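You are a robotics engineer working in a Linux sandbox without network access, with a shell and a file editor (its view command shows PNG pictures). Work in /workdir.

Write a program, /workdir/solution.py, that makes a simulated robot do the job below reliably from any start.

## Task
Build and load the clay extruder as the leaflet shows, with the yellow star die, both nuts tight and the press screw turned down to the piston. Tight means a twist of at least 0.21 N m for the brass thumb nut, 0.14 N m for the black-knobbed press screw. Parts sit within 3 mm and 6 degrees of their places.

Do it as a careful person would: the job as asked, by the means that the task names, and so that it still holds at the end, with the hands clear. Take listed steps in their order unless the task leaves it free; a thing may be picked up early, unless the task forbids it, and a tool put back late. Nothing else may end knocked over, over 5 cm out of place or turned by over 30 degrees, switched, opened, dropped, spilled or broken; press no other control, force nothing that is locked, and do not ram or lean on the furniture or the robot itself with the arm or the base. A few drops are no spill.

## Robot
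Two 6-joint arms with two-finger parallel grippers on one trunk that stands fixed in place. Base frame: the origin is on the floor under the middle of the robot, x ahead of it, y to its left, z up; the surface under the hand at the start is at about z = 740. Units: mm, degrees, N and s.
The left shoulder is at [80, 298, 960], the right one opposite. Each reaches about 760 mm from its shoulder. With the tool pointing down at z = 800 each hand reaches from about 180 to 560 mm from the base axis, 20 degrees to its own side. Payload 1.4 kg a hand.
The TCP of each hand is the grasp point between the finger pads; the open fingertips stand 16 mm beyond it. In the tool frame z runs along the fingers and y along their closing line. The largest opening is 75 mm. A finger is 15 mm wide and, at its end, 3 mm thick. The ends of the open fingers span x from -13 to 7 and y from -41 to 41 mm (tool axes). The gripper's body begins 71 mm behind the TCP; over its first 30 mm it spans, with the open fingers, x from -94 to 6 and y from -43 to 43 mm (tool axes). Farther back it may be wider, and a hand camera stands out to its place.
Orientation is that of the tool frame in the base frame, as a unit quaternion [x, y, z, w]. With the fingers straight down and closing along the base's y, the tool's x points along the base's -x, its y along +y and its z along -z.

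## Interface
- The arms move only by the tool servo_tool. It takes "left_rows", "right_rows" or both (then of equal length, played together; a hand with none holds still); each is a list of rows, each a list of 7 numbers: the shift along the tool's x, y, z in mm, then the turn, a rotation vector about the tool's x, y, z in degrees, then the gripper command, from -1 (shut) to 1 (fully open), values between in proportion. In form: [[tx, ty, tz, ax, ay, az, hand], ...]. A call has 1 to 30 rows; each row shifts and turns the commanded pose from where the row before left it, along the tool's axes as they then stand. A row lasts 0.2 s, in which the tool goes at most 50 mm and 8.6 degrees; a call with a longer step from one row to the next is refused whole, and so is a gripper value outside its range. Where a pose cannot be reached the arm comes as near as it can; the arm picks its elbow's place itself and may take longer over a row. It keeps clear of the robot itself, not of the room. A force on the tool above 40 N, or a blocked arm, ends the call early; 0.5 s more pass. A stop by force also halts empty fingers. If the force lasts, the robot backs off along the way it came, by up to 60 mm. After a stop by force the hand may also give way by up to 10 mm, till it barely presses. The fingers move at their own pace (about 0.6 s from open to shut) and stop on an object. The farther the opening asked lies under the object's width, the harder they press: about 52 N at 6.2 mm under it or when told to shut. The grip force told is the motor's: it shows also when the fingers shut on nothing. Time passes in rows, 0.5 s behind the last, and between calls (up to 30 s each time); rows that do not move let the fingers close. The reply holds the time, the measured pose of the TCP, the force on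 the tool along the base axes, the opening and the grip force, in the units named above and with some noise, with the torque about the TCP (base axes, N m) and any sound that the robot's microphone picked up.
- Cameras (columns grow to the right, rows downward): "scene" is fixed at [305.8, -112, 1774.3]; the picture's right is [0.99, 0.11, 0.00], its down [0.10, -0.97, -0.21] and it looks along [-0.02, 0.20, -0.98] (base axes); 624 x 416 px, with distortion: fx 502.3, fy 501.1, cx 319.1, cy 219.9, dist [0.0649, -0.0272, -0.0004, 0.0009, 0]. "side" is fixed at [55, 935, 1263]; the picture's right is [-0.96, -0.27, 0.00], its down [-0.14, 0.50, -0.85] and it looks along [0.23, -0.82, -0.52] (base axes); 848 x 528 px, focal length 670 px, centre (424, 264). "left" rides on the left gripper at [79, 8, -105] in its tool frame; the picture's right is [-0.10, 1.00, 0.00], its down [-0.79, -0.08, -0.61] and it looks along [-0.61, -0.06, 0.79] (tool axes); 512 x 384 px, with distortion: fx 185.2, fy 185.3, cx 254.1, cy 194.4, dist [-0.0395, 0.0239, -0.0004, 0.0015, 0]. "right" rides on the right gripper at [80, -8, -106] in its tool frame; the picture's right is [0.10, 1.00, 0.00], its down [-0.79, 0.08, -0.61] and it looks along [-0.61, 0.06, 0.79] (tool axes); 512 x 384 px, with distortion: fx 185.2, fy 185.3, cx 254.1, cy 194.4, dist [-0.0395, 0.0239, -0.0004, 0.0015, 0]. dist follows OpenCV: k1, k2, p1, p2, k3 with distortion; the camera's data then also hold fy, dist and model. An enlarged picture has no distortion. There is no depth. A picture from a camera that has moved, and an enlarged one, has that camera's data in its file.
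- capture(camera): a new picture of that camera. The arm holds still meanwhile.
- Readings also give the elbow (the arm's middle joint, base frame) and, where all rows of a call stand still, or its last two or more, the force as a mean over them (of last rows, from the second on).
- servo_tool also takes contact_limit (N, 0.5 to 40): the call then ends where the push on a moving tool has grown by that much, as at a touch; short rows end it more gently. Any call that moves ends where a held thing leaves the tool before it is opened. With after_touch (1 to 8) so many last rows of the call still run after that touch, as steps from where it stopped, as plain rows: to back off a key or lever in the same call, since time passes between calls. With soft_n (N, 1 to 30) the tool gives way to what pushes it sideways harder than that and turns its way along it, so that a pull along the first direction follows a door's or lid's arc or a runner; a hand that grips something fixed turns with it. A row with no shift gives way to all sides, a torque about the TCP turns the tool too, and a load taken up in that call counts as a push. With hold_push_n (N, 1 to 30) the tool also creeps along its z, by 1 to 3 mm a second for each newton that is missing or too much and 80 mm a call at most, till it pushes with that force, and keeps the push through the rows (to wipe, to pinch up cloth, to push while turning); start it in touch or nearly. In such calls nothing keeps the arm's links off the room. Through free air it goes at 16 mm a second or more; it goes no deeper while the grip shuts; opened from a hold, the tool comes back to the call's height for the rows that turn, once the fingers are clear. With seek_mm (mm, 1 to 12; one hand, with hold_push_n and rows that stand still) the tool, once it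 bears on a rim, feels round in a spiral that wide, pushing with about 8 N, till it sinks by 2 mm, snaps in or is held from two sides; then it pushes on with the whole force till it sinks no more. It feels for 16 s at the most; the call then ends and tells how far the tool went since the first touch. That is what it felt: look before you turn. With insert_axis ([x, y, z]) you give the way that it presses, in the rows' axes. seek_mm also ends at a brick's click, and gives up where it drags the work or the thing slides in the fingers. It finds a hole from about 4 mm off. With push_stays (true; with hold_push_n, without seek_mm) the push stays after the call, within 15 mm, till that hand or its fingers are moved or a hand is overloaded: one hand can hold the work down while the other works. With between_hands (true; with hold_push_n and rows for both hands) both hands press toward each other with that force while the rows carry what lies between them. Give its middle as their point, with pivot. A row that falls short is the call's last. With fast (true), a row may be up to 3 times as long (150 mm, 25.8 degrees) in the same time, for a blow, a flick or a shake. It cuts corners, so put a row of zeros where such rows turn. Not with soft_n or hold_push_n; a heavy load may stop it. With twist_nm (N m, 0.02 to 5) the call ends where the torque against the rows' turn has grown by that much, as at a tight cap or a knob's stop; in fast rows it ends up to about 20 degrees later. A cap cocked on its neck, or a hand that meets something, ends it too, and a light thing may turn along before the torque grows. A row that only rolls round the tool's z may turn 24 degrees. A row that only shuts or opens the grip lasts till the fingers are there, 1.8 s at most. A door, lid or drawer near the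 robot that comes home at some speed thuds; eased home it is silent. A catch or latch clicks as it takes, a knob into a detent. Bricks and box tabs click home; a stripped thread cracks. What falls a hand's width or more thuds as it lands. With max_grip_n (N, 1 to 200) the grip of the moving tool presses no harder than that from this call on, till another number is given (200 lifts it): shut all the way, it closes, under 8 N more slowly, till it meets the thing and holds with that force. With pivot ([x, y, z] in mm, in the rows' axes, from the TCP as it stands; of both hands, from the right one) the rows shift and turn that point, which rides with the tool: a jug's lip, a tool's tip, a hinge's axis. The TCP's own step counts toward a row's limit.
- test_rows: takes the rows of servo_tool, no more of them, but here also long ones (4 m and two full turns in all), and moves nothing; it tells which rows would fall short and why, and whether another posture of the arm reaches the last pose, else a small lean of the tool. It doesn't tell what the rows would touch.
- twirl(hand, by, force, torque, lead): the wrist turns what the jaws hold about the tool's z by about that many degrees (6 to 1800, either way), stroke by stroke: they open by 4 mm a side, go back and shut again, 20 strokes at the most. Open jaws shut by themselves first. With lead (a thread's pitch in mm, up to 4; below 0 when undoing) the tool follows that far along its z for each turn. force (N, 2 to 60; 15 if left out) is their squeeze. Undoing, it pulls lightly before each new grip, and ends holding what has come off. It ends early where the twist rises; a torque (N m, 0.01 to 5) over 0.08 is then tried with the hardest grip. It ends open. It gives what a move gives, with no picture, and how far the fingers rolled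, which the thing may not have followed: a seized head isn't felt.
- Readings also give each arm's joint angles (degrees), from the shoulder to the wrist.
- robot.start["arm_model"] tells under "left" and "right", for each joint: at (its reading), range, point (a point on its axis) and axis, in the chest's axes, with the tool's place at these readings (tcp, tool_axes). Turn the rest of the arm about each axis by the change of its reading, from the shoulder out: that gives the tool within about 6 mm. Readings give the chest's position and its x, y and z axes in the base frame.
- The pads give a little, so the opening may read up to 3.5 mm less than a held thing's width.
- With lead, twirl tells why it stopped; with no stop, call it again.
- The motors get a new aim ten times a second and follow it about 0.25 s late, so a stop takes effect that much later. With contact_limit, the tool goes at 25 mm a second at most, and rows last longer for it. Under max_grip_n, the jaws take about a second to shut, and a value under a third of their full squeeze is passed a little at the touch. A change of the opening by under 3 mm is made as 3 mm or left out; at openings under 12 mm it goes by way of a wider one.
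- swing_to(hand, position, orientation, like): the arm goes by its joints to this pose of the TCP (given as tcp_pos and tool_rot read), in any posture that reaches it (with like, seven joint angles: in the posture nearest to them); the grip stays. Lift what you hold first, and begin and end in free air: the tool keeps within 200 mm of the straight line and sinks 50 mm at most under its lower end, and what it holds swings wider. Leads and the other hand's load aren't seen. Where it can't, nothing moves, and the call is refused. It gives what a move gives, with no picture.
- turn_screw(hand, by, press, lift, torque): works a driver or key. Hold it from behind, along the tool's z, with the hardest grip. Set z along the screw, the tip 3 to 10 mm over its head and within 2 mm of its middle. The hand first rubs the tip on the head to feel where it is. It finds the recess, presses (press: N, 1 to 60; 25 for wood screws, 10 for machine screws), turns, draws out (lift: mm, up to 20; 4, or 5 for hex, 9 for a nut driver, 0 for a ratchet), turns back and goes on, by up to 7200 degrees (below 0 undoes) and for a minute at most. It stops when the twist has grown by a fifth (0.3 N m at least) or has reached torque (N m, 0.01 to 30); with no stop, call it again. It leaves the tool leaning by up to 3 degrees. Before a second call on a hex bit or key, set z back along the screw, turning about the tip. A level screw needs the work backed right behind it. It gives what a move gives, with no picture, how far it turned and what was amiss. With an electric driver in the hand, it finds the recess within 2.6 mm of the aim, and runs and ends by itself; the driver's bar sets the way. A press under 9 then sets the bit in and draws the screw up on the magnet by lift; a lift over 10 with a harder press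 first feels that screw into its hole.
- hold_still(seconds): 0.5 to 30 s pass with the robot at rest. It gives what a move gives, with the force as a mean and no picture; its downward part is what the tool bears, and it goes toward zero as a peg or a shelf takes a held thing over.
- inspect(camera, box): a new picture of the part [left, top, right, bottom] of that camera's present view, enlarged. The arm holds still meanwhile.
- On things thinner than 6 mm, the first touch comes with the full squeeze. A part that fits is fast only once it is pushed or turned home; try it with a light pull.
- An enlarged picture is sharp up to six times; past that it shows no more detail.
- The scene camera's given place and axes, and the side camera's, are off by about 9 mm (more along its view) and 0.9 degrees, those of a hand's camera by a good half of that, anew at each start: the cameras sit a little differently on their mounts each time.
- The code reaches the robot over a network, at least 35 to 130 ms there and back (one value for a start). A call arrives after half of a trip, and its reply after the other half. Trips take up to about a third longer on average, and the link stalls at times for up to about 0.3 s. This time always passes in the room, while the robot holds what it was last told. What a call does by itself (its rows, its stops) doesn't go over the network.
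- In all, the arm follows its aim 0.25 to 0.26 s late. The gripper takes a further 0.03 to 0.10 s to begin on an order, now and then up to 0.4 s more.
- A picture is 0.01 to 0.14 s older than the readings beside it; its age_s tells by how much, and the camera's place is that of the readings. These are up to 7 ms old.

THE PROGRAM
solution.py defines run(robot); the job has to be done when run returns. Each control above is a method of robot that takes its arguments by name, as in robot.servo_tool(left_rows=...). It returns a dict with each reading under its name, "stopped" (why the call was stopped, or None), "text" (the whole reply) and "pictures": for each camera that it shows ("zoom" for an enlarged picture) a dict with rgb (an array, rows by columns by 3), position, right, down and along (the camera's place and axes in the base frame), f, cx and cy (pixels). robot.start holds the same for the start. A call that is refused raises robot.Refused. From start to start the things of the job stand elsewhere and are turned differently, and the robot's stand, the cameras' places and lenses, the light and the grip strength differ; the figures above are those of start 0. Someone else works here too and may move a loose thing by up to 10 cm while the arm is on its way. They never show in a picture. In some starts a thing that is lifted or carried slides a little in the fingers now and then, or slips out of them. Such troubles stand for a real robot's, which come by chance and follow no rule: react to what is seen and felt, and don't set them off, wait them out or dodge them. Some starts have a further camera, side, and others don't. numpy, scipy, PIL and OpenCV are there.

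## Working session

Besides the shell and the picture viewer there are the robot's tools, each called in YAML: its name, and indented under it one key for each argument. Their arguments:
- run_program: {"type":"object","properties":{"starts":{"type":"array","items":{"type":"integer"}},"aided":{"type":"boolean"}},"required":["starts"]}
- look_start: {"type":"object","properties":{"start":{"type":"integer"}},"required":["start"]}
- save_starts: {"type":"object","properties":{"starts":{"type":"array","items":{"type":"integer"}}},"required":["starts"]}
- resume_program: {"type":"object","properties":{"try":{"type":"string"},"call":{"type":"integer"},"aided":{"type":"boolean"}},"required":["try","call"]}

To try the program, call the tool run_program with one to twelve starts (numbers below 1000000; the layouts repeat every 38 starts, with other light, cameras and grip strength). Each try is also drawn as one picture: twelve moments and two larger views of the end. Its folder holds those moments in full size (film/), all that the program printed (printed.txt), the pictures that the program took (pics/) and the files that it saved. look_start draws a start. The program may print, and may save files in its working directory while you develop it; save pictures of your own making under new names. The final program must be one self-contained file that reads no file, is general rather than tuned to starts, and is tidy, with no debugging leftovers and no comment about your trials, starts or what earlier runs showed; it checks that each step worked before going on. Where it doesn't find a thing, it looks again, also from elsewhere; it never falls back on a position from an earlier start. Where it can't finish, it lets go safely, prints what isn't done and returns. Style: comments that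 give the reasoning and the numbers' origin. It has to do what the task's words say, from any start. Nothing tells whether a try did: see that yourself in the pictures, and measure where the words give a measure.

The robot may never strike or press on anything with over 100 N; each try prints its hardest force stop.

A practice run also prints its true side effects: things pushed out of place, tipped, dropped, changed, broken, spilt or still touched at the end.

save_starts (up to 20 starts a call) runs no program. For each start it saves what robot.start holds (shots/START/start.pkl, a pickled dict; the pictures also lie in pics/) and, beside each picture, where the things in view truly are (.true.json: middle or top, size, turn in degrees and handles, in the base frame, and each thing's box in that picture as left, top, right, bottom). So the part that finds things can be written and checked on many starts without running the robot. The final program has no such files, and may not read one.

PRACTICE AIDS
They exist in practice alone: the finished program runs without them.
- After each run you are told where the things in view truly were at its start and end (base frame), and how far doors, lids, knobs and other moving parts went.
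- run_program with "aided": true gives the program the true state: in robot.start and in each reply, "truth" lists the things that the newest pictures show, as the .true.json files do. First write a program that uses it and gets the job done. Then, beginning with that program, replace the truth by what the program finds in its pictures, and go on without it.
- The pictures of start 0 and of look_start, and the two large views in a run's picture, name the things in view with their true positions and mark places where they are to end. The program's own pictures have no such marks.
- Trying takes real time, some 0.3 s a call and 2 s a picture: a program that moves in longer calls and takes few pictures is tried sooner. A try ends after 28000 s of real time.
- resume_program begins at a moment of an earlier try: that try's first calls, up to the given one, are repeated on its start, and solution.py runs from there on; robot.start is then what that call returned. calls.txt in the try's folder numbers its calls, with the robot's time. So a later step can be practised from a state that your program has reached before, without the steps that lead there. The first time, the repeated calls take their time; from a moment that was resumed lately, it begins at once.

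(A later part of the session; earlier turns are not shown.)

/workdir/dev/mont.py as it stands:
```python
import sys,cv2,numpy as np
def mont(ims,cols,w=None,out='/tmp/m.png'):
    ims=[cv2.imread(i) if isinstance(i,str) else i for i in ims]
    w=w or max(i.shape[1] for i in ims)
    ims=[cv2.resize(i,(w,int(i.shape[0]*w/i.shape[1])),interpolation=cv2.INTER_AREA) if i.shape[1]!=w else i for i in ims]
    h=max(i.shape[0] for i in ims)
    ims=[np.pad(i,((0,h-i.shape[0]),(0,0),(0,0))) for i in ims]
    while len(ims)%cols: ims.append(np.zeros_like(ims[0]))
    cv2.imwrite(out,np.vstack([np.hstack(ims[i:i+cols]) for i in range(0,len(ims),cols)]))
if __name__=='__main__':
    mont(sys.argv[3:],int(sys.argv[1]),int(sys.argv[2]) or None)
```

```bash
cd /workdir; cat src/30_vision.py src/60_plan.py src/70_scene.py; cat dev/t_common.py dev/t_aided.py dev/t_exp3.py
```

```text
# --------------------------------------------------------------- edge fitting

Fit = namedtuple("Fit", "pose cov score count")


class View:
    """One picture and its lens."""

    def __init__(self, picture):
        self.rgb = np.ascontiguousarray(np.asarray(picture["rgb"])[..., :3])
        self.size = np.array(self.rgb.shape[1::-1])
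        self.f = float(picture["f"])
        self.centre = np.array([picture["cx"], picture["cy"]]) - .5   # pixel middles are whole here
        # The root evens out the contrast between dark and bright regions.
        self.tone = np.sqrt(cv2.GaussianBlur(self.rgb.astype(np.float32), (0, 0), .8) + 10)
        self.maps = {}

    def project(self, points):
        return points[..., :2] / np.maximum(points[..., 2:], 1) * self.f + self.centre

    def shows(self, pixels):
        return ((pixels > 2) & (pixels < self.size - 3)).all(-1)

    def sample(self, image, pixels):
        flat = pixels.reshape(len(pixels), -1, 2).astype(np.float32)
        values = cv2.remap(image, flat, None, cv2.INTER_LINEAR, borderMode=cv2.BORDER_REPLICATE)
        return values.reshape(*pixels.shape[:-1], -1)

    def edge_maps(self, blur):
        """For eight directions, how clear an edge runs near each pixel (0 to 1)."""
        if blur not in self.maps:
            image = cv2.GaussianBlur(self.tone, (0, 0), blur / 2)
            gx, gy = (cv2.Sobel(image, cv2.CV_32F, *d) / 4 for d in ((1, 0), (0, 1)))
            xx, xy, yy = (cv2.transform(g, np.ones((1, 3))) for g in (gx * gx, gx * gy, gy * gy))
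            maps = []
            for a in np.arange(8) * np.pi / 4:
                excess = (xx - yy) * float(np.cos(a)) + xy * float(2 * np.sin(a))
                clear = np.maximum(excess, 0)
                clear /= clear + (xx + yy - excess) / 2 + 1 / blur
                maps.append(cv2.GaussianBlur(clear, (0, 0), blur * .7))
            self.maps[blur] = np.array(maps)
        return self.maps[blur]

    def rate(self, poses, edges, blur):
        """How well the edges meet those of the picture, for each of many poses."""
        axes = poses[:, :3, :3].transpose(0, 2, 1)
        points = edges[:, :3] @ axes + poses[:, None, :3, 3]
        pixels = self.project(points)
        ways = self.project(points + .1 * edges[:, 3:6] @ axes) - pixels
        across = np.round(np.arctan2(ways[..., 0], -ways[..., 1]) * 8 / np.pi).astype(int) % 8
        at = np.clip(np.round(pixels).astype(int), 0, self.size - 1)
        values = np.where(self.shows(pixels), self.edge_maps(blur)[across, at[..., 1], at[..., 0]], .1)
        return values @ edges[:, 6] / edges[:, 6].sum()

    def steps(self, T, edges, reach):
        """The steps of colour across each edge point: their offsets (px), how clear
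        they are, and how the point's own offset changes with a twist of T."""
        points, ways = apply(T, edges[:, :3]), edges[:, 3:6] @ T[:3, :3].T
        pixels = self.project(points)
        along = self.project(points + .1 * ways) - pixels
        along /= norm(along)[:, None] + 1e-12
        across = np.c_[-along[:, 1], along[:, 0]]
        offsets = np.arange(-reach - 1., reach + 2)
        grid = (pixels[:, None, None] + offsets[:, None, None] * across[:, None, None]
                + np.array([-1.5, 0, 1.5])[:, None] * along[:, None, None])
        colours = self.sample(self.tone, grid).mean(2)
        slope = norm(colours[:, 2:] - colours[:, :-2])
        before, here, after = slope[:, :-2], slope[:, 1:-1], slope[:, 2:]
        peak = (here >= before) & (here > after)
        between = peak * (before - after) / np.minimum(2 * (before - 2 * here + after), -1e-6)
        depth = points[:, 2:]
        pull = self.f / depth * np.c_[across, -(across * points[:, :2] / depth).sum(1)] @ T[:3, :3]
        jacobian = np.c_[pull, np.radians(np.cross(edges[:, :3], pull))]
        return offsets[2:-2] + between, peak * here ** 2 / (here ** 2 + 1), jacobian


class Sight:
    """Pictures from one place of a camera, and the things that may stand in the way.

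    Poses of shapes are in the camera's frame in visible, search and fit.
    """

    def __init__(self, views, camera, doubt, hiders):
        self.views, self.camera, self.doubt, self.hiders = views, camera, doubt, hiders

    def visible(self, shape, T, but=None):
        edges = shape.edges(inv(T)[:3, 3])
        points = apply(T, edges[:, :3])
        keep = (points[:, 2] > 20) & np.any([v.shows(v.project(points)) for v in self.views], 0)
        world = inv(self.camera)
        others = [(h.shape, world @ h.place) for h in self.hiders if h is not but]
        for other, at in [(shape, T)] + others:
            rays = points[keep] / norm(points[keep])[:, None]
            if (norm(np.cross(rays, apply(at, other.middle))) < other.reach).any():
                local = inv(at)
                keep[keep] = ~other.hides(apply(local, points[keep]), local[:3, 3])
        return edges[keep]

    def search(self, shape, guess, cov, but=None, tries=1500):
        """The best of many random poses about the guess, narrowed down in rounds."""
        view, random = self.views[0], np.random.default_rng(0)
        edges = self.visible(shape, guess, but)
        edges = random.permutation(edges[view.shows(view.project(apply(guess, edges[:, :3])))])[:140]
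        if len(edges) < 8:
            return guess
        root = np.linalg.cholesky(cov)
        draws = np.vstack([np.zeros(6), random.normal(size=(tries, 6))])
        for blur, scatter in ((5, .3), (3, .15), (2, .07), (2, 0)):
            merit = view.rate(guess @ twist(draws @ root.T), edges, blur) - .002 * norm(draws) ** 2
            best = draws[np.argsort(-merit)[:30]]
            draws = np.repeat(best, tries // 60, 0)
            draws = np.vstack([best, draws + scatter * random.normal(size=draws.shape)])
        return guess @ twist(root @ best[0])

    def fit(self, shape, guess, cov, start=None, but=None, widths=(4, 2.5, 1.5, 1, 1)):
        """Draws the shape's edges onto the nearest steps of colour, ever more choosily.

        The score is the share of the edge points that end on a clear step.
        """
        T, prior = guess if start is None else start, np.linalg.inv(cov)
        for width in widths:
            edges = self.visible(shape, T, but)
            shown = [edges[v.shows(v.project(apply(T, edges[:, :3])))] for v in self.views]
            weight = np.vstack(shown)[:, 6]
            if len(weight) < 8:
                return Fit(guess, cov, 0, 0)
            found = [v.steps(T, e, int(3 * width + 2)) for v, e in zip(self.views, shown) if len(e)]
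            offsets, clear, jacobian = (np.vstack(part) for part in zip(*found))
            gone, step = untwist(inv(guess) @ T), np.zeros(6)
            for _ in range(4):
                miss = offsets - (jacobian @ step)[:, None]
                share = clear * np.exp(-.5 * (miss / width) ** 2)
                total = share.sum(1)
                trust = weight * total / (total + .25) / (2 * width) ** 2
                information = jacobian.T @ (jacobian * trust[:, None]) + prior
                pull = jacobian.T @ (trust * (share * miss).sum(1) / (total + 1e-9))
                step += np.linalg.solve(information, pull - prior @ (gone + step))
            T = T @ twist(step)
        return Fit(T, np.linalg.inv(information), weight @ share.max(1) / weight.sum(), len(weight))

    def find(self, shape, guess, cov, but=None, wide=False):
        """Fits a shape in the stand's frame; cov is the doubt about the guess in its own axes.

        Blur makes a thing look some tenths of a mm too large or small, so that part
        of its seeming distance is taken for an illusion and removed again.
        """
        guess = inv(self.camera) @ guess
        cov = cov + carried(self.doubt, inv(guess))
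        ray = np.r_[shape.middle - inv(guess)[:3, 3], 0, 0, 0] * .35 / shape.reach
        loose = cov + np.outer(ray, ray)
        starts = [guess, self.search(shape, guess, loose, but)] if wide else [guess]
        best = max((self.fit(shape, guess, loose, s, but) for s in starts), key=lambda f: f.score)
        moved = cov @ np.linalg.solve(loose, untwist(inv(guess) @ best.pose))
        return best._replace(pose=self.camera @ guess @ twist(moved))

    def find_camera(self, wide=False):
        """Fits the bench, before anything is touched, and so tells where the camera truly is."""
        found = self.find(BENCH, np.eye(4), spread(.01, .001), wide=wide)
        camera = inv(found.pose) @ self.camera
        return found._replace(pose=camera, cov=carried(found.cov, inv(camera)))


def camera_place(picture):
    """Where the robot believes the camera to be, in its base frame."""
    axes = np.array([picture["right"], picture["down"], picture["along"]], float).T
    return pose(Rotation.from_matrix(axes).as_matrix(), picture["position"])


def zoom(robot, name, points=None, margin=1.15):
    """A picture without distortion of these points (camera's frame), or of the whole view."""
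    lens = robot.start["pictures"][name]
    size = np.array(np.shape(lens["rgb"])[1::-1])
    low, high = np.zeros(2), size
    if points is not None:
        pixels = points[:, :2] / np.maximum(points[:, 2:], 20) * lens["f"] + [lens["cx"], lens["cy"]]
        low, high = np.clip(pixels.min(0), 0, size), np.clip(pixels.max(0), 0, size)
        half = size / 2 * np.clip(margin * ((high - low) / size).max(), 1 / 6, 1)
        middle = np.clip((low + high) / 2, half, size - half)
        low, high = middle - half, middle + half
    box = [int(round(v)) for v in (*low, *high)]
    return View(robot.inspect(camera=name, box=box)["pictures"]["zoom"])


# ------------------------------------------------------------------- planning

HOVER = 45      # the hand waits this far above a grip, which leaves the fingertips above any part


def gap(arm, q, things, width=None, held=None, enough=30):
    """The room round the arm, and the thing in its hand (tool's frame), at these readings."""
    frames = arm.model.shoulder @ links(q + arm.model.zero)
    balls = arm_balls(frames, arm.width if width is None else width)
    if held:
        skin = apply(frames[6] @ held.place, held.shape.skin)
        balls = np.vstack([balls, np.c_[skin, np.zeros(len(skin))]])
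    return clearance(balls, things, enough)


def strain(q):
    """A cost for postures near the joints' ends, with a stretched elbow or a bent wrist."""
    cost = (np.maximum(15 - room(q), 0) / 6) ** 2 + (q[..., 4] / 45) ** 2 + (q[..., 5] / 120) ** 2
    return np.where(room(q) > 4, cost + (np.minimum(q[..., 2] + 30, 0) / 20) ** 2, np.inf)


class Site:
    """All ways in which one arm can hold a part at a place and lift it straight up by rise.

    Costs start as those of the posture alone; the slow test for room is added
    only for the grips that come into question.
    """

    def __init__(self, arm, kind, place, rise, things, free=False):
        self.arm, self.kind, self.place, self.rise, self.things = arm, kind, place, rise, things
        self.width = kind.width + (3 if free else 7)
        self.tools = (place @ kind.turns)[None] @ kind.grips[:, None]
        self.low, self.high = (arm.rough_joints(shift(z=z) @ self.tools) for z in (0, rise))
        self.costs = (strain(self.low) + strain(self.high)) / 2
        if not free:   # on the table, the hand's back or its camera would strike it beyond 50 degrees
            self.costs[self.tools[..., 2, 2] > -np.cos(np.radians(60))] = np.inf
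        self.tested = np.zeros(self.costs.shape, bool)

    def test(self, grip, k):
        low, high, width = self.low[grip, k], self.high[grip, k], self.width
        least = 10
        if gap(self.arm, low, [GROUND], width) < 1:
            least = 0
        for share in np.linspace(0, 1, 2 + int(self.rise / 35)):
            if least > 1:
                q = self.arm.rough_joints(shift(z=share * self.rise) @ self.tools[grip, k])
                least = min(least, gap(self.arm, q, self.things, width, enough=10))
        self.costs[grip, k] += ((10 - least) / 4) ** 2 if least > 1 else np.inf
        self.tested[grip, k] = True


Leg = namedtuple("Leg", "cost arm grip start end")


def best_leg(start, end, limit=np.inf):
    """The cheapest grip that serves at both sites, or None if none costs less than the limit."""
    while True:
        totals = start.kind.grip_costs + start.costs.min(1) + end.costs.min(1)
        grip = totals.argmin()
        if totals[grip] >= limit:
            return None
        ends = [(site, site.costs[grip].argmin()) for site in (start, end)]
        untested = [(site, k) for site, k in ends if not site.tested[grip, k]]
        if not untested:
            return Leg(totals[grip], start.arm, grip, *(site.tools[grip, k] for site, k in ends))
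        untested[0][0].test(grip, untested[0][1])


def free_path(arm, goal, things, held=None, margin=20):
    """Waypoints to the goal that keep the margin, or near the ends what room the ends have."""
    ends = np.array([arm.q, goal])
    gaps = np.array([gap(arm, q, things, held=held) for q in ends])

    def clear(a, b):
        line = np.linspace(a, b, int(abs(b - a).max() / 1.5) + 2)
        for q in line[np.random.default_rng(0).permutation(len(line))]:
            needed = min(margin, (gaps - 2 + .7 * abs(q - ends).max(1)).min())
            if gap(arm, q, things, held=held, enough=margin) < needed:
                return False
        return True

    if clear(*ends):
        return [goal]
    # Leaning the upper arm back and raising the forearm takes the hand up and in.
    lifts = [size * np.array(way) for size in (0, 4, 8, 13, 20, 30, 45)
             for way in ((0, -1, 0, 1, 0, 0), (0, -1, 1, 0, 0, 0), (0, -.3, -.7, 1, 0, 0), (0, -1, 0, 0, 0, 0))][3:]
    vias = [[q + lift for lift in lifts if room(q + lift) > 1 and clear(q, q + lift)] for q in ends]
    pairs = [(a, b) for a in vias[0] for b in vias[1]]
    for a, b in sorted(pairs, key=lambda pair: norm(pair - ends).sum()):
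        if clear(a, b):
            return [a, b, goal]
    raise Setback("no free way was found")


# ------------------------------------------------------------ the scene camera

def top_view(view, camera, height, low, high, step):
    """The picture redrawn on a level plane; rows run along x and columns along y."""
    x, y = np.meshgrid(np.arange(low[0], high[0], step), np.arange(low[1], high[1], step), indexing="ij")
    pixels = view.project(apply(inv(camera), np.stack([x, y, 0 * x + height], -1)))
    return view.sample(view.rgb, pixels), view.shows(pixels)


def find_bench(robot):
    """The scene camera's pose and the robot's base frame, both in the stand's frame."""
    view = zoom(robot, "scene")
    given = camera_place(robot.start["pictures"]["scene"])
    height = 740 - TABLE    # the task gives the table's height
    image, _ = top_view(view, given, height, (100, -700), (900, 700), 4)
    hue, saturation, _ = cv2.split(cv2.cvtColor(image, cv2.COLOR_RGB2HSV))
    wood = ((hue > 6) & (hue < 23) & (saturation > 45)).astype(np.uint8)
    wood = cv2.morphologyEx(wood, cv2.MORPH_OPEN, np.ones((7, 7)))
    outlines = cv2.findContours(wood, cv2.RETR_EXTERNAL, cv2.CHAIN_APPROX_SIMPLE)[0]
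    if not outlines:
        raise Setback("the board is not in view")
    corners = cv2.boxPoints(cv2.minAreaRect(max(outlines, key=cv2.contourArea)))[:, ::-1] * 4 + (100, -700)
    across = min(corners[1] - corners[0], corners[2] - corners[1], key=norm)
    fits = []
    for flip in (0, 180):
        stand = shift(*corners.mean(0), height) @ Rz(np.degrees(np.arctan2(*across[::-1])) + flip) @ shift(45)
        sight = Sight([view], inv(stand) @ given, spread(9, .9), [])    # the task's figures
        fits.append((sight.find(BENCH, np.eye(4), spread(8, 12, 5, .1, .1, 1), wide=True), stand))
    found, stand = max(fits, key=lambda pair: pair[0].score)
    if found.score < .35:
        raise Setback("the stand is not in view")
    base = inv(found.pose) @ inv(stand)
    level = shift(*base[:2, 3], -height) @ Rz(heading(base))
    middle = apply(inv(base), (0, 0, 0))
    return base @ given, shift(*-apply(level, middle)[:2]) @ level

# ======================================================= dev helpers
import pickle, time, os, sys, json, traceback
cv2.setNumThreads(1)
np.set_printoptions(precision=2, suppress=True, linewidth=200)
class Counted:
    def __init__(s, robot, n=0): s.r = robot; s.start = robot.start; s.n = n; s.t = 0; s.last = robot.start; s.Refused = robot.Refused; s.truth = robot.start.get('truth')
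    def __getattr__(s, k):
        f = getattr(s.r, k)
        def g(**a):
            out = f(**a); s.n += 1; s.t = out.get('time_s', s.t); s.last = out; s.truth = out.get('truth', s.truth)
            if 'sound' in out['text'].lower() or 'hear' in out['text'].lower(): say('SOUND', [l for l in out['text'].split('\n') if 'sound' in l.lower() or 'hear' in l.lower()])
            return out
        return g
ROB = [None]
LOG = open('log.txt', 'w') if os.path.basename(os.getcwd())[:1].isdigit() else sys.stdout
def say(*a):
    r = ROB[0]
    print(f'[{r.n} {r.t:.0f}s]' if r else '', *[round(float(x), 2) if isinstance(x, float) else x for x in a], file=LOG, flush=True)
NFIT = [0]
_find = Sight.find
def overlay(sight, shape, T, but, text, guess=None):
    ims = []
    for v in sight.views:
        im = v.rgb[..., ::-1].copy()
        for X, col in ((guess, (255, 0, 255)), (T, (0, 255, 0))):
            if X is None: continue
            C = inv(sight.camera) @ X
            for u in v.project(apply(C, sight.visible(shape, C, but)[::1 if X is T else 3, :3])):
                if abs(u).max() < 5000: cv2.circle(im, tuple(np.round(u * 8).astype(int)), 7, col, -1, cv2.LINE_AA, 3)
        ims.append(im)
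    im = np.hstack(ims[-2:]); cv2.putText(im, text, (4, 18), 0, .6, (0, 255, 255), 2)
    return im
SAVEFITS = [True]
def find_dbg(self, shape, guess, cov, but=None, wide=False):
    f = _find(self, shape, guess, cov, but, wide)
    if ROB[0] and SAVEFITS[0]:
        os.makedirs('fits', exist_ok=True); NFIT[0] += 1
        name = 'bench' if shape is BENCH else 'stand' if shape is STAND else next((k.name.split()[-1] for k in globals().values() if isinstance(k, Kind) and k.shape is shape), 'other')
        cv2.imwrite(f'fits/{ROB[0].n:04d}_{NFIT[0]}_{name}.jpg', overlay(self, shape, f.pose, but, f'{ROB[0].n} {name} {f.score:.2f} n{f.count}', guess))
        if name not in ('bench',): pickle.dump(dict(n=ROB[0].n, nv=len(self.views), camera=self.camera, doubt=self.doubt, guess=guess, cov=cov, hid=[(h.shape.solids and [(type(s).__name__, vars(s)) for s in h.shape.solids], h.place) for h in self.hiders if h is not but], fit=tuple(f), name=name, views=[(cv2.imencode('.png', v.rgb)[1], v.f, v.centre) for v in self.views[-1:]]), open(f'fits/{ROB[0].n:04d}_{NFIT[0]}_{name}.pkl', 'wb'))
    return f
Sight.find = find_dbg
_learn = Calibration.learn
def learn_dbg(self, q, trail, camera, information):
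    if ROB[0]: say('  cam miss', untwist(inv(self.camera(q, trail)[0] @ inv(self.mount)) @ camera @ inv(self.mount)))
    _learn(self, q, trail, camera, information)
Calibration.learn = learn_dbg
class Pk(pickle.Pickler):
    def persistent_id(s, o):
        if isinstance(o, Counted): return 'robot'
        if isinstance(o, (Kind, Shape, Thing)):
            for k, v in globals().items():
                if v is o: return k
                if isinstance(v, (Kind, Thing)) and v.shape is o: return k + '.shape'
        if isinstance(o, type) and globals().get(o.__name__) is o: return o.__name__
class Upk(pickle.Unpickler):
    def persistent_load(s, k): return ROB[0] if k == 'robot' else eval(k)
def checkpoint(job, tag):
    with open(f'ck_{ROB[0].n}.pkl', 'wb') as f: Pk(f).dump((job, ROB[0].n, ROB[0].start))
    say('CHECKPOINT', tag)
def restore(robot):
    """resume: dev/resume.txt names the checkpoint file"""
    ROB[0] = Counted(robot)
    if robot.start.get('time_s', 1) == 0: return None
    job, n, start = Upk(open(open('/workdir/dev/resume.txt').read().strip(), 'rb')).load()
    ROB[0].n = n; ROB[0].start = start
    return job
NAMES = {'tile': TILE, 'holder': HOLDER, 'star': DIE, 'barrel': BARREL, 'slug': SLUG, 'piston': PISTON, 'spacer': SPACER, 'yoke': YOKE, 'nut': NUT, 'screw': SCREW}
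def record_survey(job):
    robot = job.robot
    robot.capture(camera='scene'); truth = list({(t['name'], tuple(t['centre'])): t for t in (robot.truth or []) + robot.start.get('truth', [])}.values()); views = [zoom(robot, 'scene')]
    for y in (-400, -200, 0, 200, 400):
        for x in (-120, 100):
            views.append(zoom(robot, 'scene', apply(inv(job.scene_camera), Shape(Box(120, 110, -12, 40, x, y)).corners), 1))
    pickle.dump(dict(views=[(cv2.imencode('.png', v.rgb)[1], v.f, v.centre) for v in views], camera=job.scene_camera, base=job.base, truth=truth), open('survey.pkl', 'wb'))
    return truth
def aided_parts(job, truth):
    S = np.mean([t['centre'] for t in truth if 'spacer' in t['name']], 0) - (55, 195, 37); job.S = S
    for t in truth:
        c = np.array(t['centre']) - S; kind = next((k for n, k in NAMES.items() if n in t['name']), None)
        if kind: job.loose.append(Part(kind, shift(*c) @ Rz(t['yaw']) @ Ry(t['tilt']) @ shift(z=-t['size'][2] / 2)))
        elif 'die' in t['name']: job.fixtures.append(Thing(DIE.shape, shift(*c[:2])))
        elif 'leaflet' in t['name']: job.fixtures.append(Thing(LEAFLET, shift(*c[:2], -12) @ Rz(t['yaw'] + 90) @ shift(-20) @ shift(-75) @ LEAFLET_LEAN)); say(t)
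def tell(job, name):
    for t in job.robot.truth or []:
        if name in t['name']: say('TRUTH', t['name'], np.array(t['centre']) - job.S, t['yaw'], t.get('tilt'))
_ch = Job.check_hand
def ch(self, arm):
    b = arm.held.place.copy(); _ch(self, arm); say('  hand', arm.width, untwist(arm.held.place @ inv(b)), 'foot', (arm.held.place - b)[:3, 3])
Job.check_hand = ch
_me = Job.measure
def me(self, arm, part):
    b = part.place.copy(); _me(self, arm, part); say('  measure', part.kind.name, (part.place - b)[:3, 3], lean(part.place))
Job.measure = me
_fs = Job.find_seat
def fs(self, arm, step):
    seat = _fs(self, arm, step); say('  seat', untwist(self.stand.place), 'off', (inv(self.stand.place @ step.spot) @ seat)[:2, 3]); return seat
Job.find_seat = fs
_pk = Job.pick
def pk(self, part, leg):
    arm = leg.arm; _pk(self, part, leg)
    if WEIGH:
        T = arm.tool; tr = []
        for dz in (25, 0):
            arm.follow([arm.joints(shift(z=dz) @ T)], 12); tr.append(-arm.trail - arm.lag.mean(0))
        b = arm.bend(arm.q, (0, 0, 1), part.middle); w = (1, 1, 1, .3, 0, 0)
        say('WEIGHT', part.kind.name, (b * w) @ np.mean(tr, 0) / ((b * w) @ b))
Job.pick = pk; WEIGH = True
def run(robot):
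    job = restore(robot); robot = ROB[0]
    if job is None:
        job = Job(robot); job.find_bench(); aided_parts(job, record_survey(job))
        for arm in job.arms[::-1]: job.calibrate(arm)
        checkpoint(job, 'cal')
    try:
      for step in STEPS[len(job.built) - 1:]:
        while True:
            part = [p for p in job.loose if p.kind is step.kind][0]; t = time.process_time()
            leg, place = job.route(part, step)
            say('ROUTE', step.kind.name, leg.arm.name, leg.cost, untwist(step.kind.grips[leg.grip] @ DOWN), None if place is None else untwist(place), time.process_time() - t)
            job.pick(part, leg)
            if place is None: job.insert(leg, step); break
            job.set_down(leg, place)
        tell(job, step.kind.name.split()[-1]); checkpoint(job, step.kind.name)
        if step.kind is NUT: break
    except Exception: say(traceback.format_exc())
```

```bash
cd /workdir; grep -h WEIGHT runs/019_start*/log.txt | sort -k4 | awk '{print $4,$5,$6,$7}'; echo; tail -32 runs/019_start0/log.txt | cut -c1-200
```

```text
barrel 1.4  
clay slug 1.33 
die holder 2.09 
die holder 2.23 
die holder 2.44 
piston 0.26  
spacer 0.69  
spacer 1.29  
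thumb nut 0.9 
white tile 0.7 
white tile 1.2 
white tile 1.38 
yellow star die 0.34
yellow star die 0.5
yellow star die 0.53
yoke 4.22  

[164 207s]   press [ 0  0 -1] 0 foot [-2.1   0.51 -2.  ] turn [-0.28 -0.47 -0.  ] [ 0.2 -0.6  5.5]
[165 209s]   press [ 2.5  0.  -1. ] 0.6 foot [ 0.14 -0.33 -1.94] turn [-0.17 -0.44  0.13] [-3.   3.1  3.1]
[166 210s]   press [ 2.5  0.  -1. ] 1.1 foot [ 0.36  0.31 -1.91] turn [-0.23 -0.37 -0.13] [-2.9  1.3  0. ]
[167 211s]   press [ 2.5  0.  -1. ] 1.6 foot [ 0.57  0.93 -1.94] turn [-0.12 -0.38 -0.22] [-2.2  1.5  0.1]
[168 213s]   press [-3.12  0.83 -1.  ] -1.67 foot [-2.66  0.29 -1.38] turn [ 0.14  0.11 -0.07] [ 4.5 -2.4  2. ]
[169 214s]   press [ 3.75  0.83 -1.  ] 1.37 foot [ 1.06  0.98 -1.89] turn [-0.3  -0.46 -0.05] [-5.3  2.7  1.6]
[170 215s]   press [ 3.75  0.83 -1.  ] 1.87 foot [ 0.5   1.22 -1.63] turn [-0.39 -0.51 -0.03] [-0.8  0.1  2.5]
[171 216s]   press [ 3.75  0.83 -1.  ] 2.37 foot [-0.01  0.98 -1.91] turn [-0.46 -0.63  0.  ] [-4.2  1.6  0.9]
[172 218s]   press [-4.   -0.83 -1.  ] -2.21 foot [-3.54 -0.68 -1.47] turn [-0.08  0.09  0.03] [ 5.4 -1.8  0.4]
[173 220s]   press [ 4.   -0.83 -1.  ] 1.75 foot [ 1.16  0.24 -1.86] turn [-0.41 -0.31 -0.04] [-5.4  1.6  0.2]
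[174 221s]   press [ 4.   -0.83 -1.  ] 2.25 foot [ 0.48  0.27 -1.82] turn [-0.36 -0.72 -0.14] [-2.9  1.5  0.5]
[175 222s]   press [ 4.   -0.83 -1.  ] 2.75 foot [ 0.13 -0.05 -1.55] turn [-0.46 -0.76 -0.13] [-2.2  2.7  0.8]
[176 224s]   press [-4.    1.67 -1.  ] -2.3 foot [-3.13  0.73 -1.77] turn [-0.18 -0.03  0.05] [ 5.1 -2.8  0.5]
[177 225s]   press [ 4.    1.67 -1.  ] 1.81 foot [ 0.45  1.25 -1.83] turn [-0.39 -0.7  -0.  ] [-5.4  2.8 -0.1]
[178 226s]   press [ 4.    1.67 -1.  ] 2.31 foot [ 0.22  1.05 -1.84] turn [-0.27 -0.84 -0.12] [-2.8  0.3  0.4]
[179 227s]   press [ 4.    1.67 -1.  ] 2.81 foot [ 0.19  0.49 -1.79] turn [-0.35 -0.67 -0.03] [-1.1  0.3  3. ]
[180 229s]   press [-4.   -1.67 -1.  ] -2.3 foot [-3.41 -0.89 -1.64] turn [-0.23  0.06  0.09] [ 4.2 -2.5  0.5]
[181 230s]   press [ 4.   -1.67 -1.  ] 1.81 foot [ 0.99 -0.96 -1.76] turn [-0.59 -0.64 -0.21] [-4.   3.2  1.9]
[182 232s]   press [ 4.   -1.67 -1.  ] 2.31 foot [ 0.33 -0.4  -1.77] turn [-0.71 -0.7  -0.37] [-1.2  0.9  1.8]
[183 233s]   press [ 4.   -1.67 -1.  ] 2.81 foot [ 0.37 -0.28 -1.67] turn [-0.78 -0.59 -0.04] [-0.3  0.8  1.6]
[184 234s]   press [-4.  0. -1.] -2.3 foot [-3.21 -0.41 -1.86] turn [-0.23 -0.09  0.03] [ 4.4 -2.7  1.3]
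[184 234s] Traceback (most recent call last):
  File "solution.py", line 1543, in run
    if place is None: job.insert(leg, step); break
                      ~~~~~~~~~~^^^^^^^^^^^
  File "solution.py", line 1351, in insert
    self.feel_in(arm, leg.end, seat @ shift(z=step.entry), min(step.entry - step.release, 4))
    ~~~~~~~~~~~~^^^^^^^^^^^^^^^^^^^^^^^^^^^^^^^^^^^^^^^^^^^^^^^^^^^^^^^^^^^^^^^^^^^^^^^^^^^^^
  File "solution.py", line 1316, in feel_in
    raise Setback(f"the {part.kind.name} does not go in")
<run_path>.Setback: the yellow star die does not go in
```

```bash
cd /workdir; grep -n -E "ROUTE|seat|placed|ARC|STROKE|CHECK" runs/019_start2/log.txt | cut -c1-190
```

```text
17:[64 82s] CHECKPOINT cal
18:[64 82s] ROUTE white tile left 4.5 [-1.31  0.   20.89  0.   -7.5   0.  ] None 0.1
24:[77 100s]   seat [ 2.19 -0.8  -0.06 -0.15 -0.14  0.05] off [0. 0.]
27:[89 112s]   seat [ 0.93 -0.4  -0.39 -0.13 -0.12 -0.02] off [0. 0.]
34:[104 129s] placed white tile 52.8 0.57 [ -0.     0.73  10.79  -0.05  -0.18 179.98]
36:[108 135s] CHECKPOINT white tile
37:[108 135s] ROUTE die holder left 4.22 [ -1.     0.    18.95   0.   -30.     0.  ] None 0.66
43:[123 161s]   seat [ 0.6  -1.5   0.31 -0.16 -0.08  0.06] off [0. 0.]
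59:[143 190s] placed die holder 69.6 0.71 [ -0.82   1.22  41.89  -0.08   0.11 -90.03]
61:[146 195s] CHECKPOINT die holder
62:[146 195s] ROUTE yellow star die left 4.03 [ -2.59   0.    23.     0.   -15.     0.  ] None 0.35
68:[163 216s]   seat [ 1.64  0.64  0.23 -0.07 -0.13  0.08] off [-0.75  0.72]
71:[172 225s]   seat [ 1.16  0.74  0.13 -0.09 -0.17  0.05] off [-0.64  0.69]
76:[180 234s] placed yellow star die 49.2 0.52 [ -0.32   1.89  50.17  -0.05   0.45 -44.79]
81:[183 239s] CHECKPOINT yellow star die
82:[183 239s] ROUTE barrel left 0.41 [ -2.59   0.    51.8    0.   -15.     0.  ] None 0.06
88:[198 260s]   seat [ 1.28 -1.58  0.28 -0.18 -0.09  0.03] off [-0.34  1.55]
91:[208 270s]   seat [ 1.07 -0.5   0.07 -0.15  0.02  0.16] off [-0.47  0.98]
95:[216 278s] placed barrel 67.2 0.68 [  -2.59    1.52   53.68   -0.34    0.53 -165.35]
97:[219 283s] CHECKPOINT barrel
98:[219 283s] ROUTE clay slug left 3.87 [ -2.59   0.    40.8    0.   -15.     0.  ] None 0.35
104:[242 313s]   seat [ 1.39 -0.39  0.45 -0.2  -0.09  0.05] off [-2.55  2.24]
107:[250 320s]   seat [ 1.25  0.39  0.26 -0.16 -0.07  0.03] off [-2.21  2.05]
111:[258 328s] placed clay slug 49.6 0.56 [-4.23  3.5  62.63  0.61  0.5  45.06]
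113:[260 331s] CHECKPOINT clay slug
114:[260 331s] ROUTE piston left 3.56 [ -2.59   0.    30.3    0.   -15.     0.  ] None 0.33
120:[275 354s]   seat [ 1.68 -0.22  0.23 -0.19 -0.07 -0.01] off [-2.   2.4]
123:[282 359s]   seat [ 1.07 -0.06 -0.22 -0.14 -0.02 -0.05] off [-1.69  2.16]
128:[292 371s] placed piston 50.4 0.5 [ -1.59   3.01 102.94   0.03   0.   135.02]
130:[293 373s] CHECKPOINT piston
131:[293 373s] ROUTE spacer left 1.27 [ -2.59   0.    64.8    0.   -15.     0.  ] None 0.2
137:[310 394s]   seat [ 1.33  0.57 -0.11 -0.09  0.02  0.07] off [0. 0.]
147:[326 415s] placed spacer 28.0 0.71 [   0.05   57.48   54.54   -0.32    0.4  -104.95]
150:[329 420s] CHECKPOINT spacer
151:[329 420s] ROUTE spacer left 1.52 [ -3.83   0.    64.92   0.   -22.5    0.  ] None 0.14
157:[342 436s]   seat [ 1.18  0.63  0.29 -0.02  0.05  0.11] off [0. 0.]
167:[358 457s] placed spacer 28.0 0.56 [   0.49  -56.9    54.95   -0.01    0.16 -119.78]
170:[361 462s] CHECKPOINT spacer
171:[361 462s] ROUTE yoke left 1.87 [ 17.41   0.    18.8    0.   -15.     0.  ] None 0.04
177:[380 486s]   seat [ 1.09  0.61  0.28 -0.02  0.06  0.19] off [0. 0.]
186:[397 506s] placed yoke 47.6 0.66 [  0.67   0.62 128.93   0.53  -0.32 -90.  ]
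188:[398 507s] CHECKPOINT yoke
189:[398 507s] ROUTE thumb nut left 1.19 [ -6.09   0.    21.29   0.   -37.5    0.  ] None 0.01
195:[418 535s]   seat [ 1.11  2.82  0.01 -0.01  0.12  0.17] off [0. 0.]
198:[428 542s]   seat [ 0.52  1.19  0.29 -0.03  0.15 -0.09] off [0. 0.]
203:[436 552s] ARC -89.77 0.0 -187.5 145.58
208:[444 573s] STROKE 0 187.5 dz -0.84 seen 0.67 [  2.49   1.28 146.69  -0.15   0.06   0.04]
212:[451 591s] STROKE 1 375.0 dz -1.46 seen 0.69 [  4.38  -0.36 146.56  -0.11   0.09  -0.04]
216:[458 609s] STROKE 2 562.5 dz -2.54 seen 0.69 [  7.66  -0.82 146.55  -0.04   0.17  -0.06]
220:[465 628s] STROKE 3 750.0 dz -1.65 seen 0.69 [  7.9   -1.08 145.33  -0.1    0.3   -0.05]
224:[472 646s] STROKE 4 937.5 dz -2.15 seen 0.16 [  3.41  -1.88 143.75  -0.6    0.03  -0.06]
228:[479 664s] STROKE 5 1125.0 dz -3.27 seen 0.16 [  3.06  -1.4  143.23  -0.28   0.07  -0.03]
232:[486 682s] STROKE 6 1312.5 dz -2.09 seen 0.15 [  3.65  -1.67 143.24  -0.25   0.59  -0.05]
239:    return self.thread(arm, step, seat)
245:    arm.follow([arm.joints(seat @ shift(z=z) @ Rz(a) @ grip) for a in headings], pace=14)
```

```bash
cd /workdir; sed -n '196,260p' runs/019_start2/log.txt | cut -c1-220; ls runs/019_start2/fits/*.jpg | tail -12; sed -n '/ROUTE yellow/,/\[165/p' runs/019_start0/log.txt | cut -c1-200; ls runs/019_start0/fits/*.jpg | tail -7
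```

```text
[424 541s]     settled 6 [-1.98 -0.43 -4.12  0.04 -0.86  0.02]
[426 542s]   hand 27.2 [ 0.   -0.02 -0.01  0.06 -0.04 -0.06] foot [-0.01 -0.05 -0.01]
[428 542s]   seat [ 0.52  1.19  0.29 -0.03  0.15 -0.09] off [0. 0.]
[433 548s]     settled 5 [-0.43  0.06  0.08  0.93 -1.    0.14]
[434 550s]   press [ 0  0 -1] 0 foot [-3.47  0.18 -1.05] turn [ 0.09 -0.98  0.04] [ 1.6 -0.9  4.6]
[435 551s]   press [ 2.5  0.  -1. ] 0.6 foot [ 2.1  -0.53 -5.96] turn [ 0.   -0.98  0.14] [-1.7  0.  -2.3]
[436 552s]   lower 146.5 [  2.02  -1.26 145.58] [ 4.3 -1.  -0.6]
[436 552s] ARC -89.77 0.0 -187.5 145.58
[438 557s]     back [ -0.86   0.79 146.95] -0.3 w 28.4 10.4 F [-2.4  1.2  0.1] T [-0.03 -0.04  0.02] est [ 17.73 -12.29   6.29   2.51   4.47   2.89]
[438 557s]     start [ -0.86   0.79 146.95] -0.3 w 28.4 10.4 F [-2.4  1.2  0.1] T [-0.03 -0.04  0.02] est [ 17.73 -12.29   6.29   2.51   4.47   2.89]
[439 561s]     turn [ -2.03   1.45 145.79] -97.0 w 27.6 6.8 F [-2.6  0.2 -0.3] T [-0.02 -0.01  0.03] est [ 0.79  0.92 -1.86 -0.36 -0.25 -0.24]
[440 565s]     turn [  3.13   0.65 146.11] 173.6 w 27.6 6.3 F [-11.3   1.3   0.1] T [-0.11 -0.42 -0.04] est [18.58  1.25  5.11 -0.01  4.57 -2.72]
[444 573s] STROKE 0 187.5 dz -0.84 seen 0.67 [  2.49   1.28 146.69  -0.15   0.06   0.04]
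[445 575s]     start [  3.22   0.26 146.18] -0.1 w 27.6 10.3 F [-0.6  1.1  0.8] T [0.05 0.05 0.05] est [ 8.56 -6.08  2.63  1.21  2.3   1.52]
[446 579s]     turn [  0.88   2.64 145.2 ] -96.9 w 27.6 10.6 F [-1.4 -0.6 -1. ] T [ 0.   -0.07  0.06] est [-0.55  0.63 -0.83 -0.24 -0.21 -0.19]
[447 583s]     turn [  6.3    2.96 144.71] 173.7 w 27.6 10.8 F [-11.2   1.   -0.2] T [-0.09 -0.45 -0.06] est [11.37  0.55  3.02 -0.01  2.95 -1.9 ]
[451 591s] STROKE 1 375.0 dz -1.46 seen 0.69 [  4.38  -0.36 146.56  -0.11   0.09  -0.04]
[452 593s]     start [  4.6   -2.43 149.16] -0.2 w 27.2 10.9 F [0.6 0.5 0.6] T [0.01 0.07 0.  ] est [ 8.89 -6.01  2.21  1.3   2.44  1.6 ]
[453 597s]     turn [  1.48   3.76 147.43] -96.9 w 27.2 10.6 F [-3.2  0.9 -1.2] T [-0.1  -0.04  0.05] est [-1.35  0.53 -2.43 -0.34 -0.61 -0.13]
[454 601s]     turn [  8.79   4.87 146.61] 173.4 w 27.2 10.7 F [-14.2   2.6  -0.1] T [-0.09 -0.69 -0.15] est [ 6.55  0.08  0.59 -0.14  1.92 -1.25]
[458 609s] STROKE 2 562.5 dz -2.54 seen 0.69 [  7.66  -0.82 146.55  -0.04   0.17  -0.06]
[459 611s]     start [  8.08  -3.89 148.5 ] -0.2 w 27.2 9.5 F [-0.7  0.3  2.8] T [ 0.   -0.04 -0.03] est [ 5.17 -3.63  1.18  0.83  1.63  1.12]
[460 615s]     turn [  4.17   5.17 146.98] -96.6 w 27.2 9.4 F [-0.7  0.7 -1.7] T [-0.05 -0.04  0.12] est [-1.89 -0.06 -1.31 -0.16 -0.48 -0.09]
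[461 619s]     turn [ 12.26   7.3  146.86] 173.7 w 27.2 10.3 F [-7.4  2.4  4.1] T [-0.09 -0.65 -0.14] est [-4.56 -0.65 -3.24 -0.3  -0.58  0.02]
[465 628s] STROKE 3 750.0 dz -1.65 seen 0.69 [  7.9   -1.08 145.33  -0.1    0.3   -0.05]
[466 630s]     start [  8.3   -2.64 149.01] -0.1 w 27.2 12.1 F [0.6 0.4 0.6] T [-0.03 -0.02 -0.05] est [ 0.22 -0.5  -1.09  0.21  0.37  0.33]
[467 634s]     turn [  4.23   4.57 147.7 ] -96.7 w 27.2 11.9 F [-2.6  0.9 -1.5] T [-0.08 -0.12  0.08] est [-3.24  0.54 -2.92 -0.39 -1.04 -0.09]
[468 638s]     turn [ 12.22   7.32 146.86] 173.6 w 27.2 12.2 F [-12.1   1.9   0.6] T [-0.09 -0.46 -0.05] est [-6.57 -1.03 -4.32 -0.27 -1.08  0.33]
[472 646s] STROKE 4 937.5 dz -2.15 seen 0.16 [  3.41  -1.88 143.75  -0.6    0.03  -0.06]
[473 648s]     start [ 10.9   -4.22 148.8 ] -0.1 w 27.2 9.0 F [0.1 1.4 0.2] T [-0.03 -0.09 -0.03] est [ 5.3  -4.32  1.02  1.03  1.78  1.23]
[474 652s]     turn [  4.51   6.1  146.85] -96.6 w 27.2 9.2 F [-1.4  1.  -1.6] T [-0.05 -0.01  0.11] est [ 0.17 -0.46 -1.98 -0.16 -0.08 -0.13]
[475 656s]     turn [ 16.4   11.55 145.53] 173.0 w 27.2 9.3 F [-5.1  2.2 -0.7] T [-0.11 -0.09  0.06] est [-25.89  -2.   -11.47  -0.74  -5.53   2.84]
[479 664s] STROKE 5 1125.0 dz -3.27 seen 0.16 [  3.06  -1.4  143.23  -0.28   0.07  -0.03]
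[480 666s]     start [ 10.69  -4.2  146.51] -0.1 w 27.2 9.2 F [-1.5  1.  -0.2] T [-0.01 -0.08 -0.03] est [ 9.08 -7.25  2.76  1.63  2.75  1.88]
[481 670s]     turn [  4.01   6.15 144.69] -96.3 w 27.2 10.1 F [-2.1  1.3 -0.1] T [ 0.   -0.06  0.06] est [-3.36  0.97 -2.89 -0.55 -1.06 -0.17]
[482 673s]     turn [ 16.43  11.85 144.42] 173.1 w 27.2 9.6 F [-0.8  2.2  0.1] T [-0.04  0.05  0.08] est [-17.85  -1.86  -8.34  -0.56  -3.63   1.82]
[486 682s] STROKE 6 1312.5 dz -2.09 seen 0.15 [  3.65  -1.67 143.24  -0.25   0.59  -0.05]
[487 684s]     start [ 12.39  -4.15 147.63] 0.0 w 26.8 14.2 F [ 0.7 -0.9  0.8] T [ 0.02 -0.02  0.02] est [ 0.3  -1.43 -1.27  0.5   0.52  0.5 ]
[488 685s] Traceback (most recent call last):
  File "solution.py", line 1543, in run
    if place is None: job.insert(leg, step); break
                      ~~~~~~~~~~^^^^^^^^^^^
  File "solution.py", line 1356, in insert
    return self.thread(arm, step, seat)
           ~~~~~~~~~~~^^^^^^^^^^^^^^^^^
  File "solution.py", line 1404, in thread
    swing(piece, z - 1.5); z1, torque = tell('turn')
    ~~~~~^^^^^^^^^^^^^^^^
  File "solution.py", line 1388, in swing
    arm.follow([arm.joints(seat @ shift(z=z) @ Rz(a) @ grip) for a in headings], pace=14)
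    ~~~~~~~~~~^^^^^^^^^^^^^^^^^^^^^^^^^^^^^^^^^^^^^^^^^^^^^^^^^^^^^^^^^^^^^^^^^^^^^^^^^^^
  File "solution.py", line 729, in follow
    self.send(np.transpose([np.interp(at, done, column) for column in fine.T]))
    ~~~~~~~~~^^^^^^^^^^^^^^^^^^^^^^^^^^^^^^^^^^^^^^^^^^^^^^^^^^^^^^^^^^^^^^^^^^
  File "solution.py", line 698, in send
    raise Setback(f"the {self.name} arm was stopped: {reply['stopped']}")
<run_path>.Setback: the left arm was stopped: stopped in row 4 (left hand): the held thing left the tool; the commanded pose is now the measured one

runs/019_start2/fits/0400_73_nut.jpg
runs/019_start2/fits/0416_74_nut.jpg
runs/019_start2/fits/0418_75_stand.jpg
runs/019_start2/fits/0426_76_nut.jpg
runs/019_start2/fits/0428_77_stand.jpg
runs/019_start2/fits/0444_78_nut.jpg
runs/019_start2/fits/0451_79_nut.jpg
runs/019_start2/fits/0458_80_nut.jpg
runs/019_start2/fits/0465_81_nut.jpg
runs/019_start2/fits/0472_82_nut.jpg
runs/019_start2/fits/0479_83_nut.jpg
runs/019_start2/fits/0486_84_nut.jpg
[139 177s] ROUTE yellow star die left 3.95 [-1.31  0.   22.59  0.   -7.5   0.  ] None 0.4
[141 179s]   measure yellow star die [1.67 1.37 0.93] 0.08
[143 182s]     settled 1 [ 1.21  0.55  1.51  0.1  -0.15  0.09]
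[145 185s]     settled 0 [-0.73  0.29 -1.08  0.24 -0.04  0.05]
[150 193s] WEIGHT yellow star die 0.34
[152 196s]   hand 43.4 [ 0.17 -0.24  0.09  0.06  1.45 -0.01] foot [ 0.77 -0.27  0.02]
[154 196s]   seat [ 1.25 -1.38  0.42 -0.23 -0.26 -0.  ] off [-0.53  0.7 ]
[155 198s]     settled 1 [ 1.5   0.86 -0.5   0.24 -0.23 -0.14]
[160 204s]   hand 43.4 [ 0.03 -0.   -0.   -0.03 -0.13  0.01] foot [-0.02  0.01  0.  ]
[162 204s]   seat [ 0.76 -0.53 -0.04 -0.2  -0.23 -0.05] off [-0.31  0.77]
[163 206s]     settled 1 [-1.01 -0.11 -1.94 -0.03  0.14  0.06]
[164 207s]   press [ 0  0 -1] 0 foot [-2.1   0.51 -2.  ] turn [-0.28 -0.47 -0.  ] [ 0.2 -0.6  5.5]
[165 209s]   press [ 2.5  0.  -1. ] 0.6 foot [ 0.14 -0.33 -1.94] turn [-0.17 -0.44  0.13] [-3.   3.1  3.1]
runs/019_start0/fits/0141_29_die.jpg
runs/019_start0/fits/0152_30_die.jpg
runs/019_start0/fits/0154_31_stand.jpg
runs/019_start0/fits/0154_32_holder.jpg
runs/019_start0/fits/0160_33_die.jpg
runs/019_start0/fits/0162_34_stand.jpg
runs/019_start0/fits/0162_35_holder.jpg
```

```bash
cd /workdir; python3 dev/mont.py 3 500 runs/019_start2/fits/04{26_76,44_78,51_79,58_80,65_81,86_84}_nut.jpg; sed -n '436,446p' runs/019_start2/calls.txt | cut -c1-250; ls runs/019_start2 | head -30; cat dev/off.py
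```

```text
436 552.4 s servo_tool
437 553.7 s servo_tool
438 557.4 s servo_tool
439 561.2 s servo_tool
440 565.1 s servo_tool
441 566.1 s servo_tool
442 567.1 s servo_tool
443 573.4 s servo_tool
444 573.5 s inspect
445 575.2 s servo_tool
446 578.9 s servo_tool
calls.txt
ck_108.pkl
ck_146.pkl
ck_183.pkl
ck_219.pkl
ck_260.pkl
ck_293.pkl
ck_329.pkl
ck_361.pkl
ck_398.pkl
ck_64.pkl
film
film.png
fits
log.txt
pics
printed.txt
solution.py
survey.pkl
import sys;sys.path.insert(0,'/workdir/dev');sys.path.insert(0,'/workdir')
exec(open('/workdir/dev/ext.py').read());exec(open('/workdir/dev/t_common.py').read());exec(open('/workdir/dev/t_aided.py').read())
from mont import mont
def load(f): return Upk(open(f,'rb')).load()[0]
```

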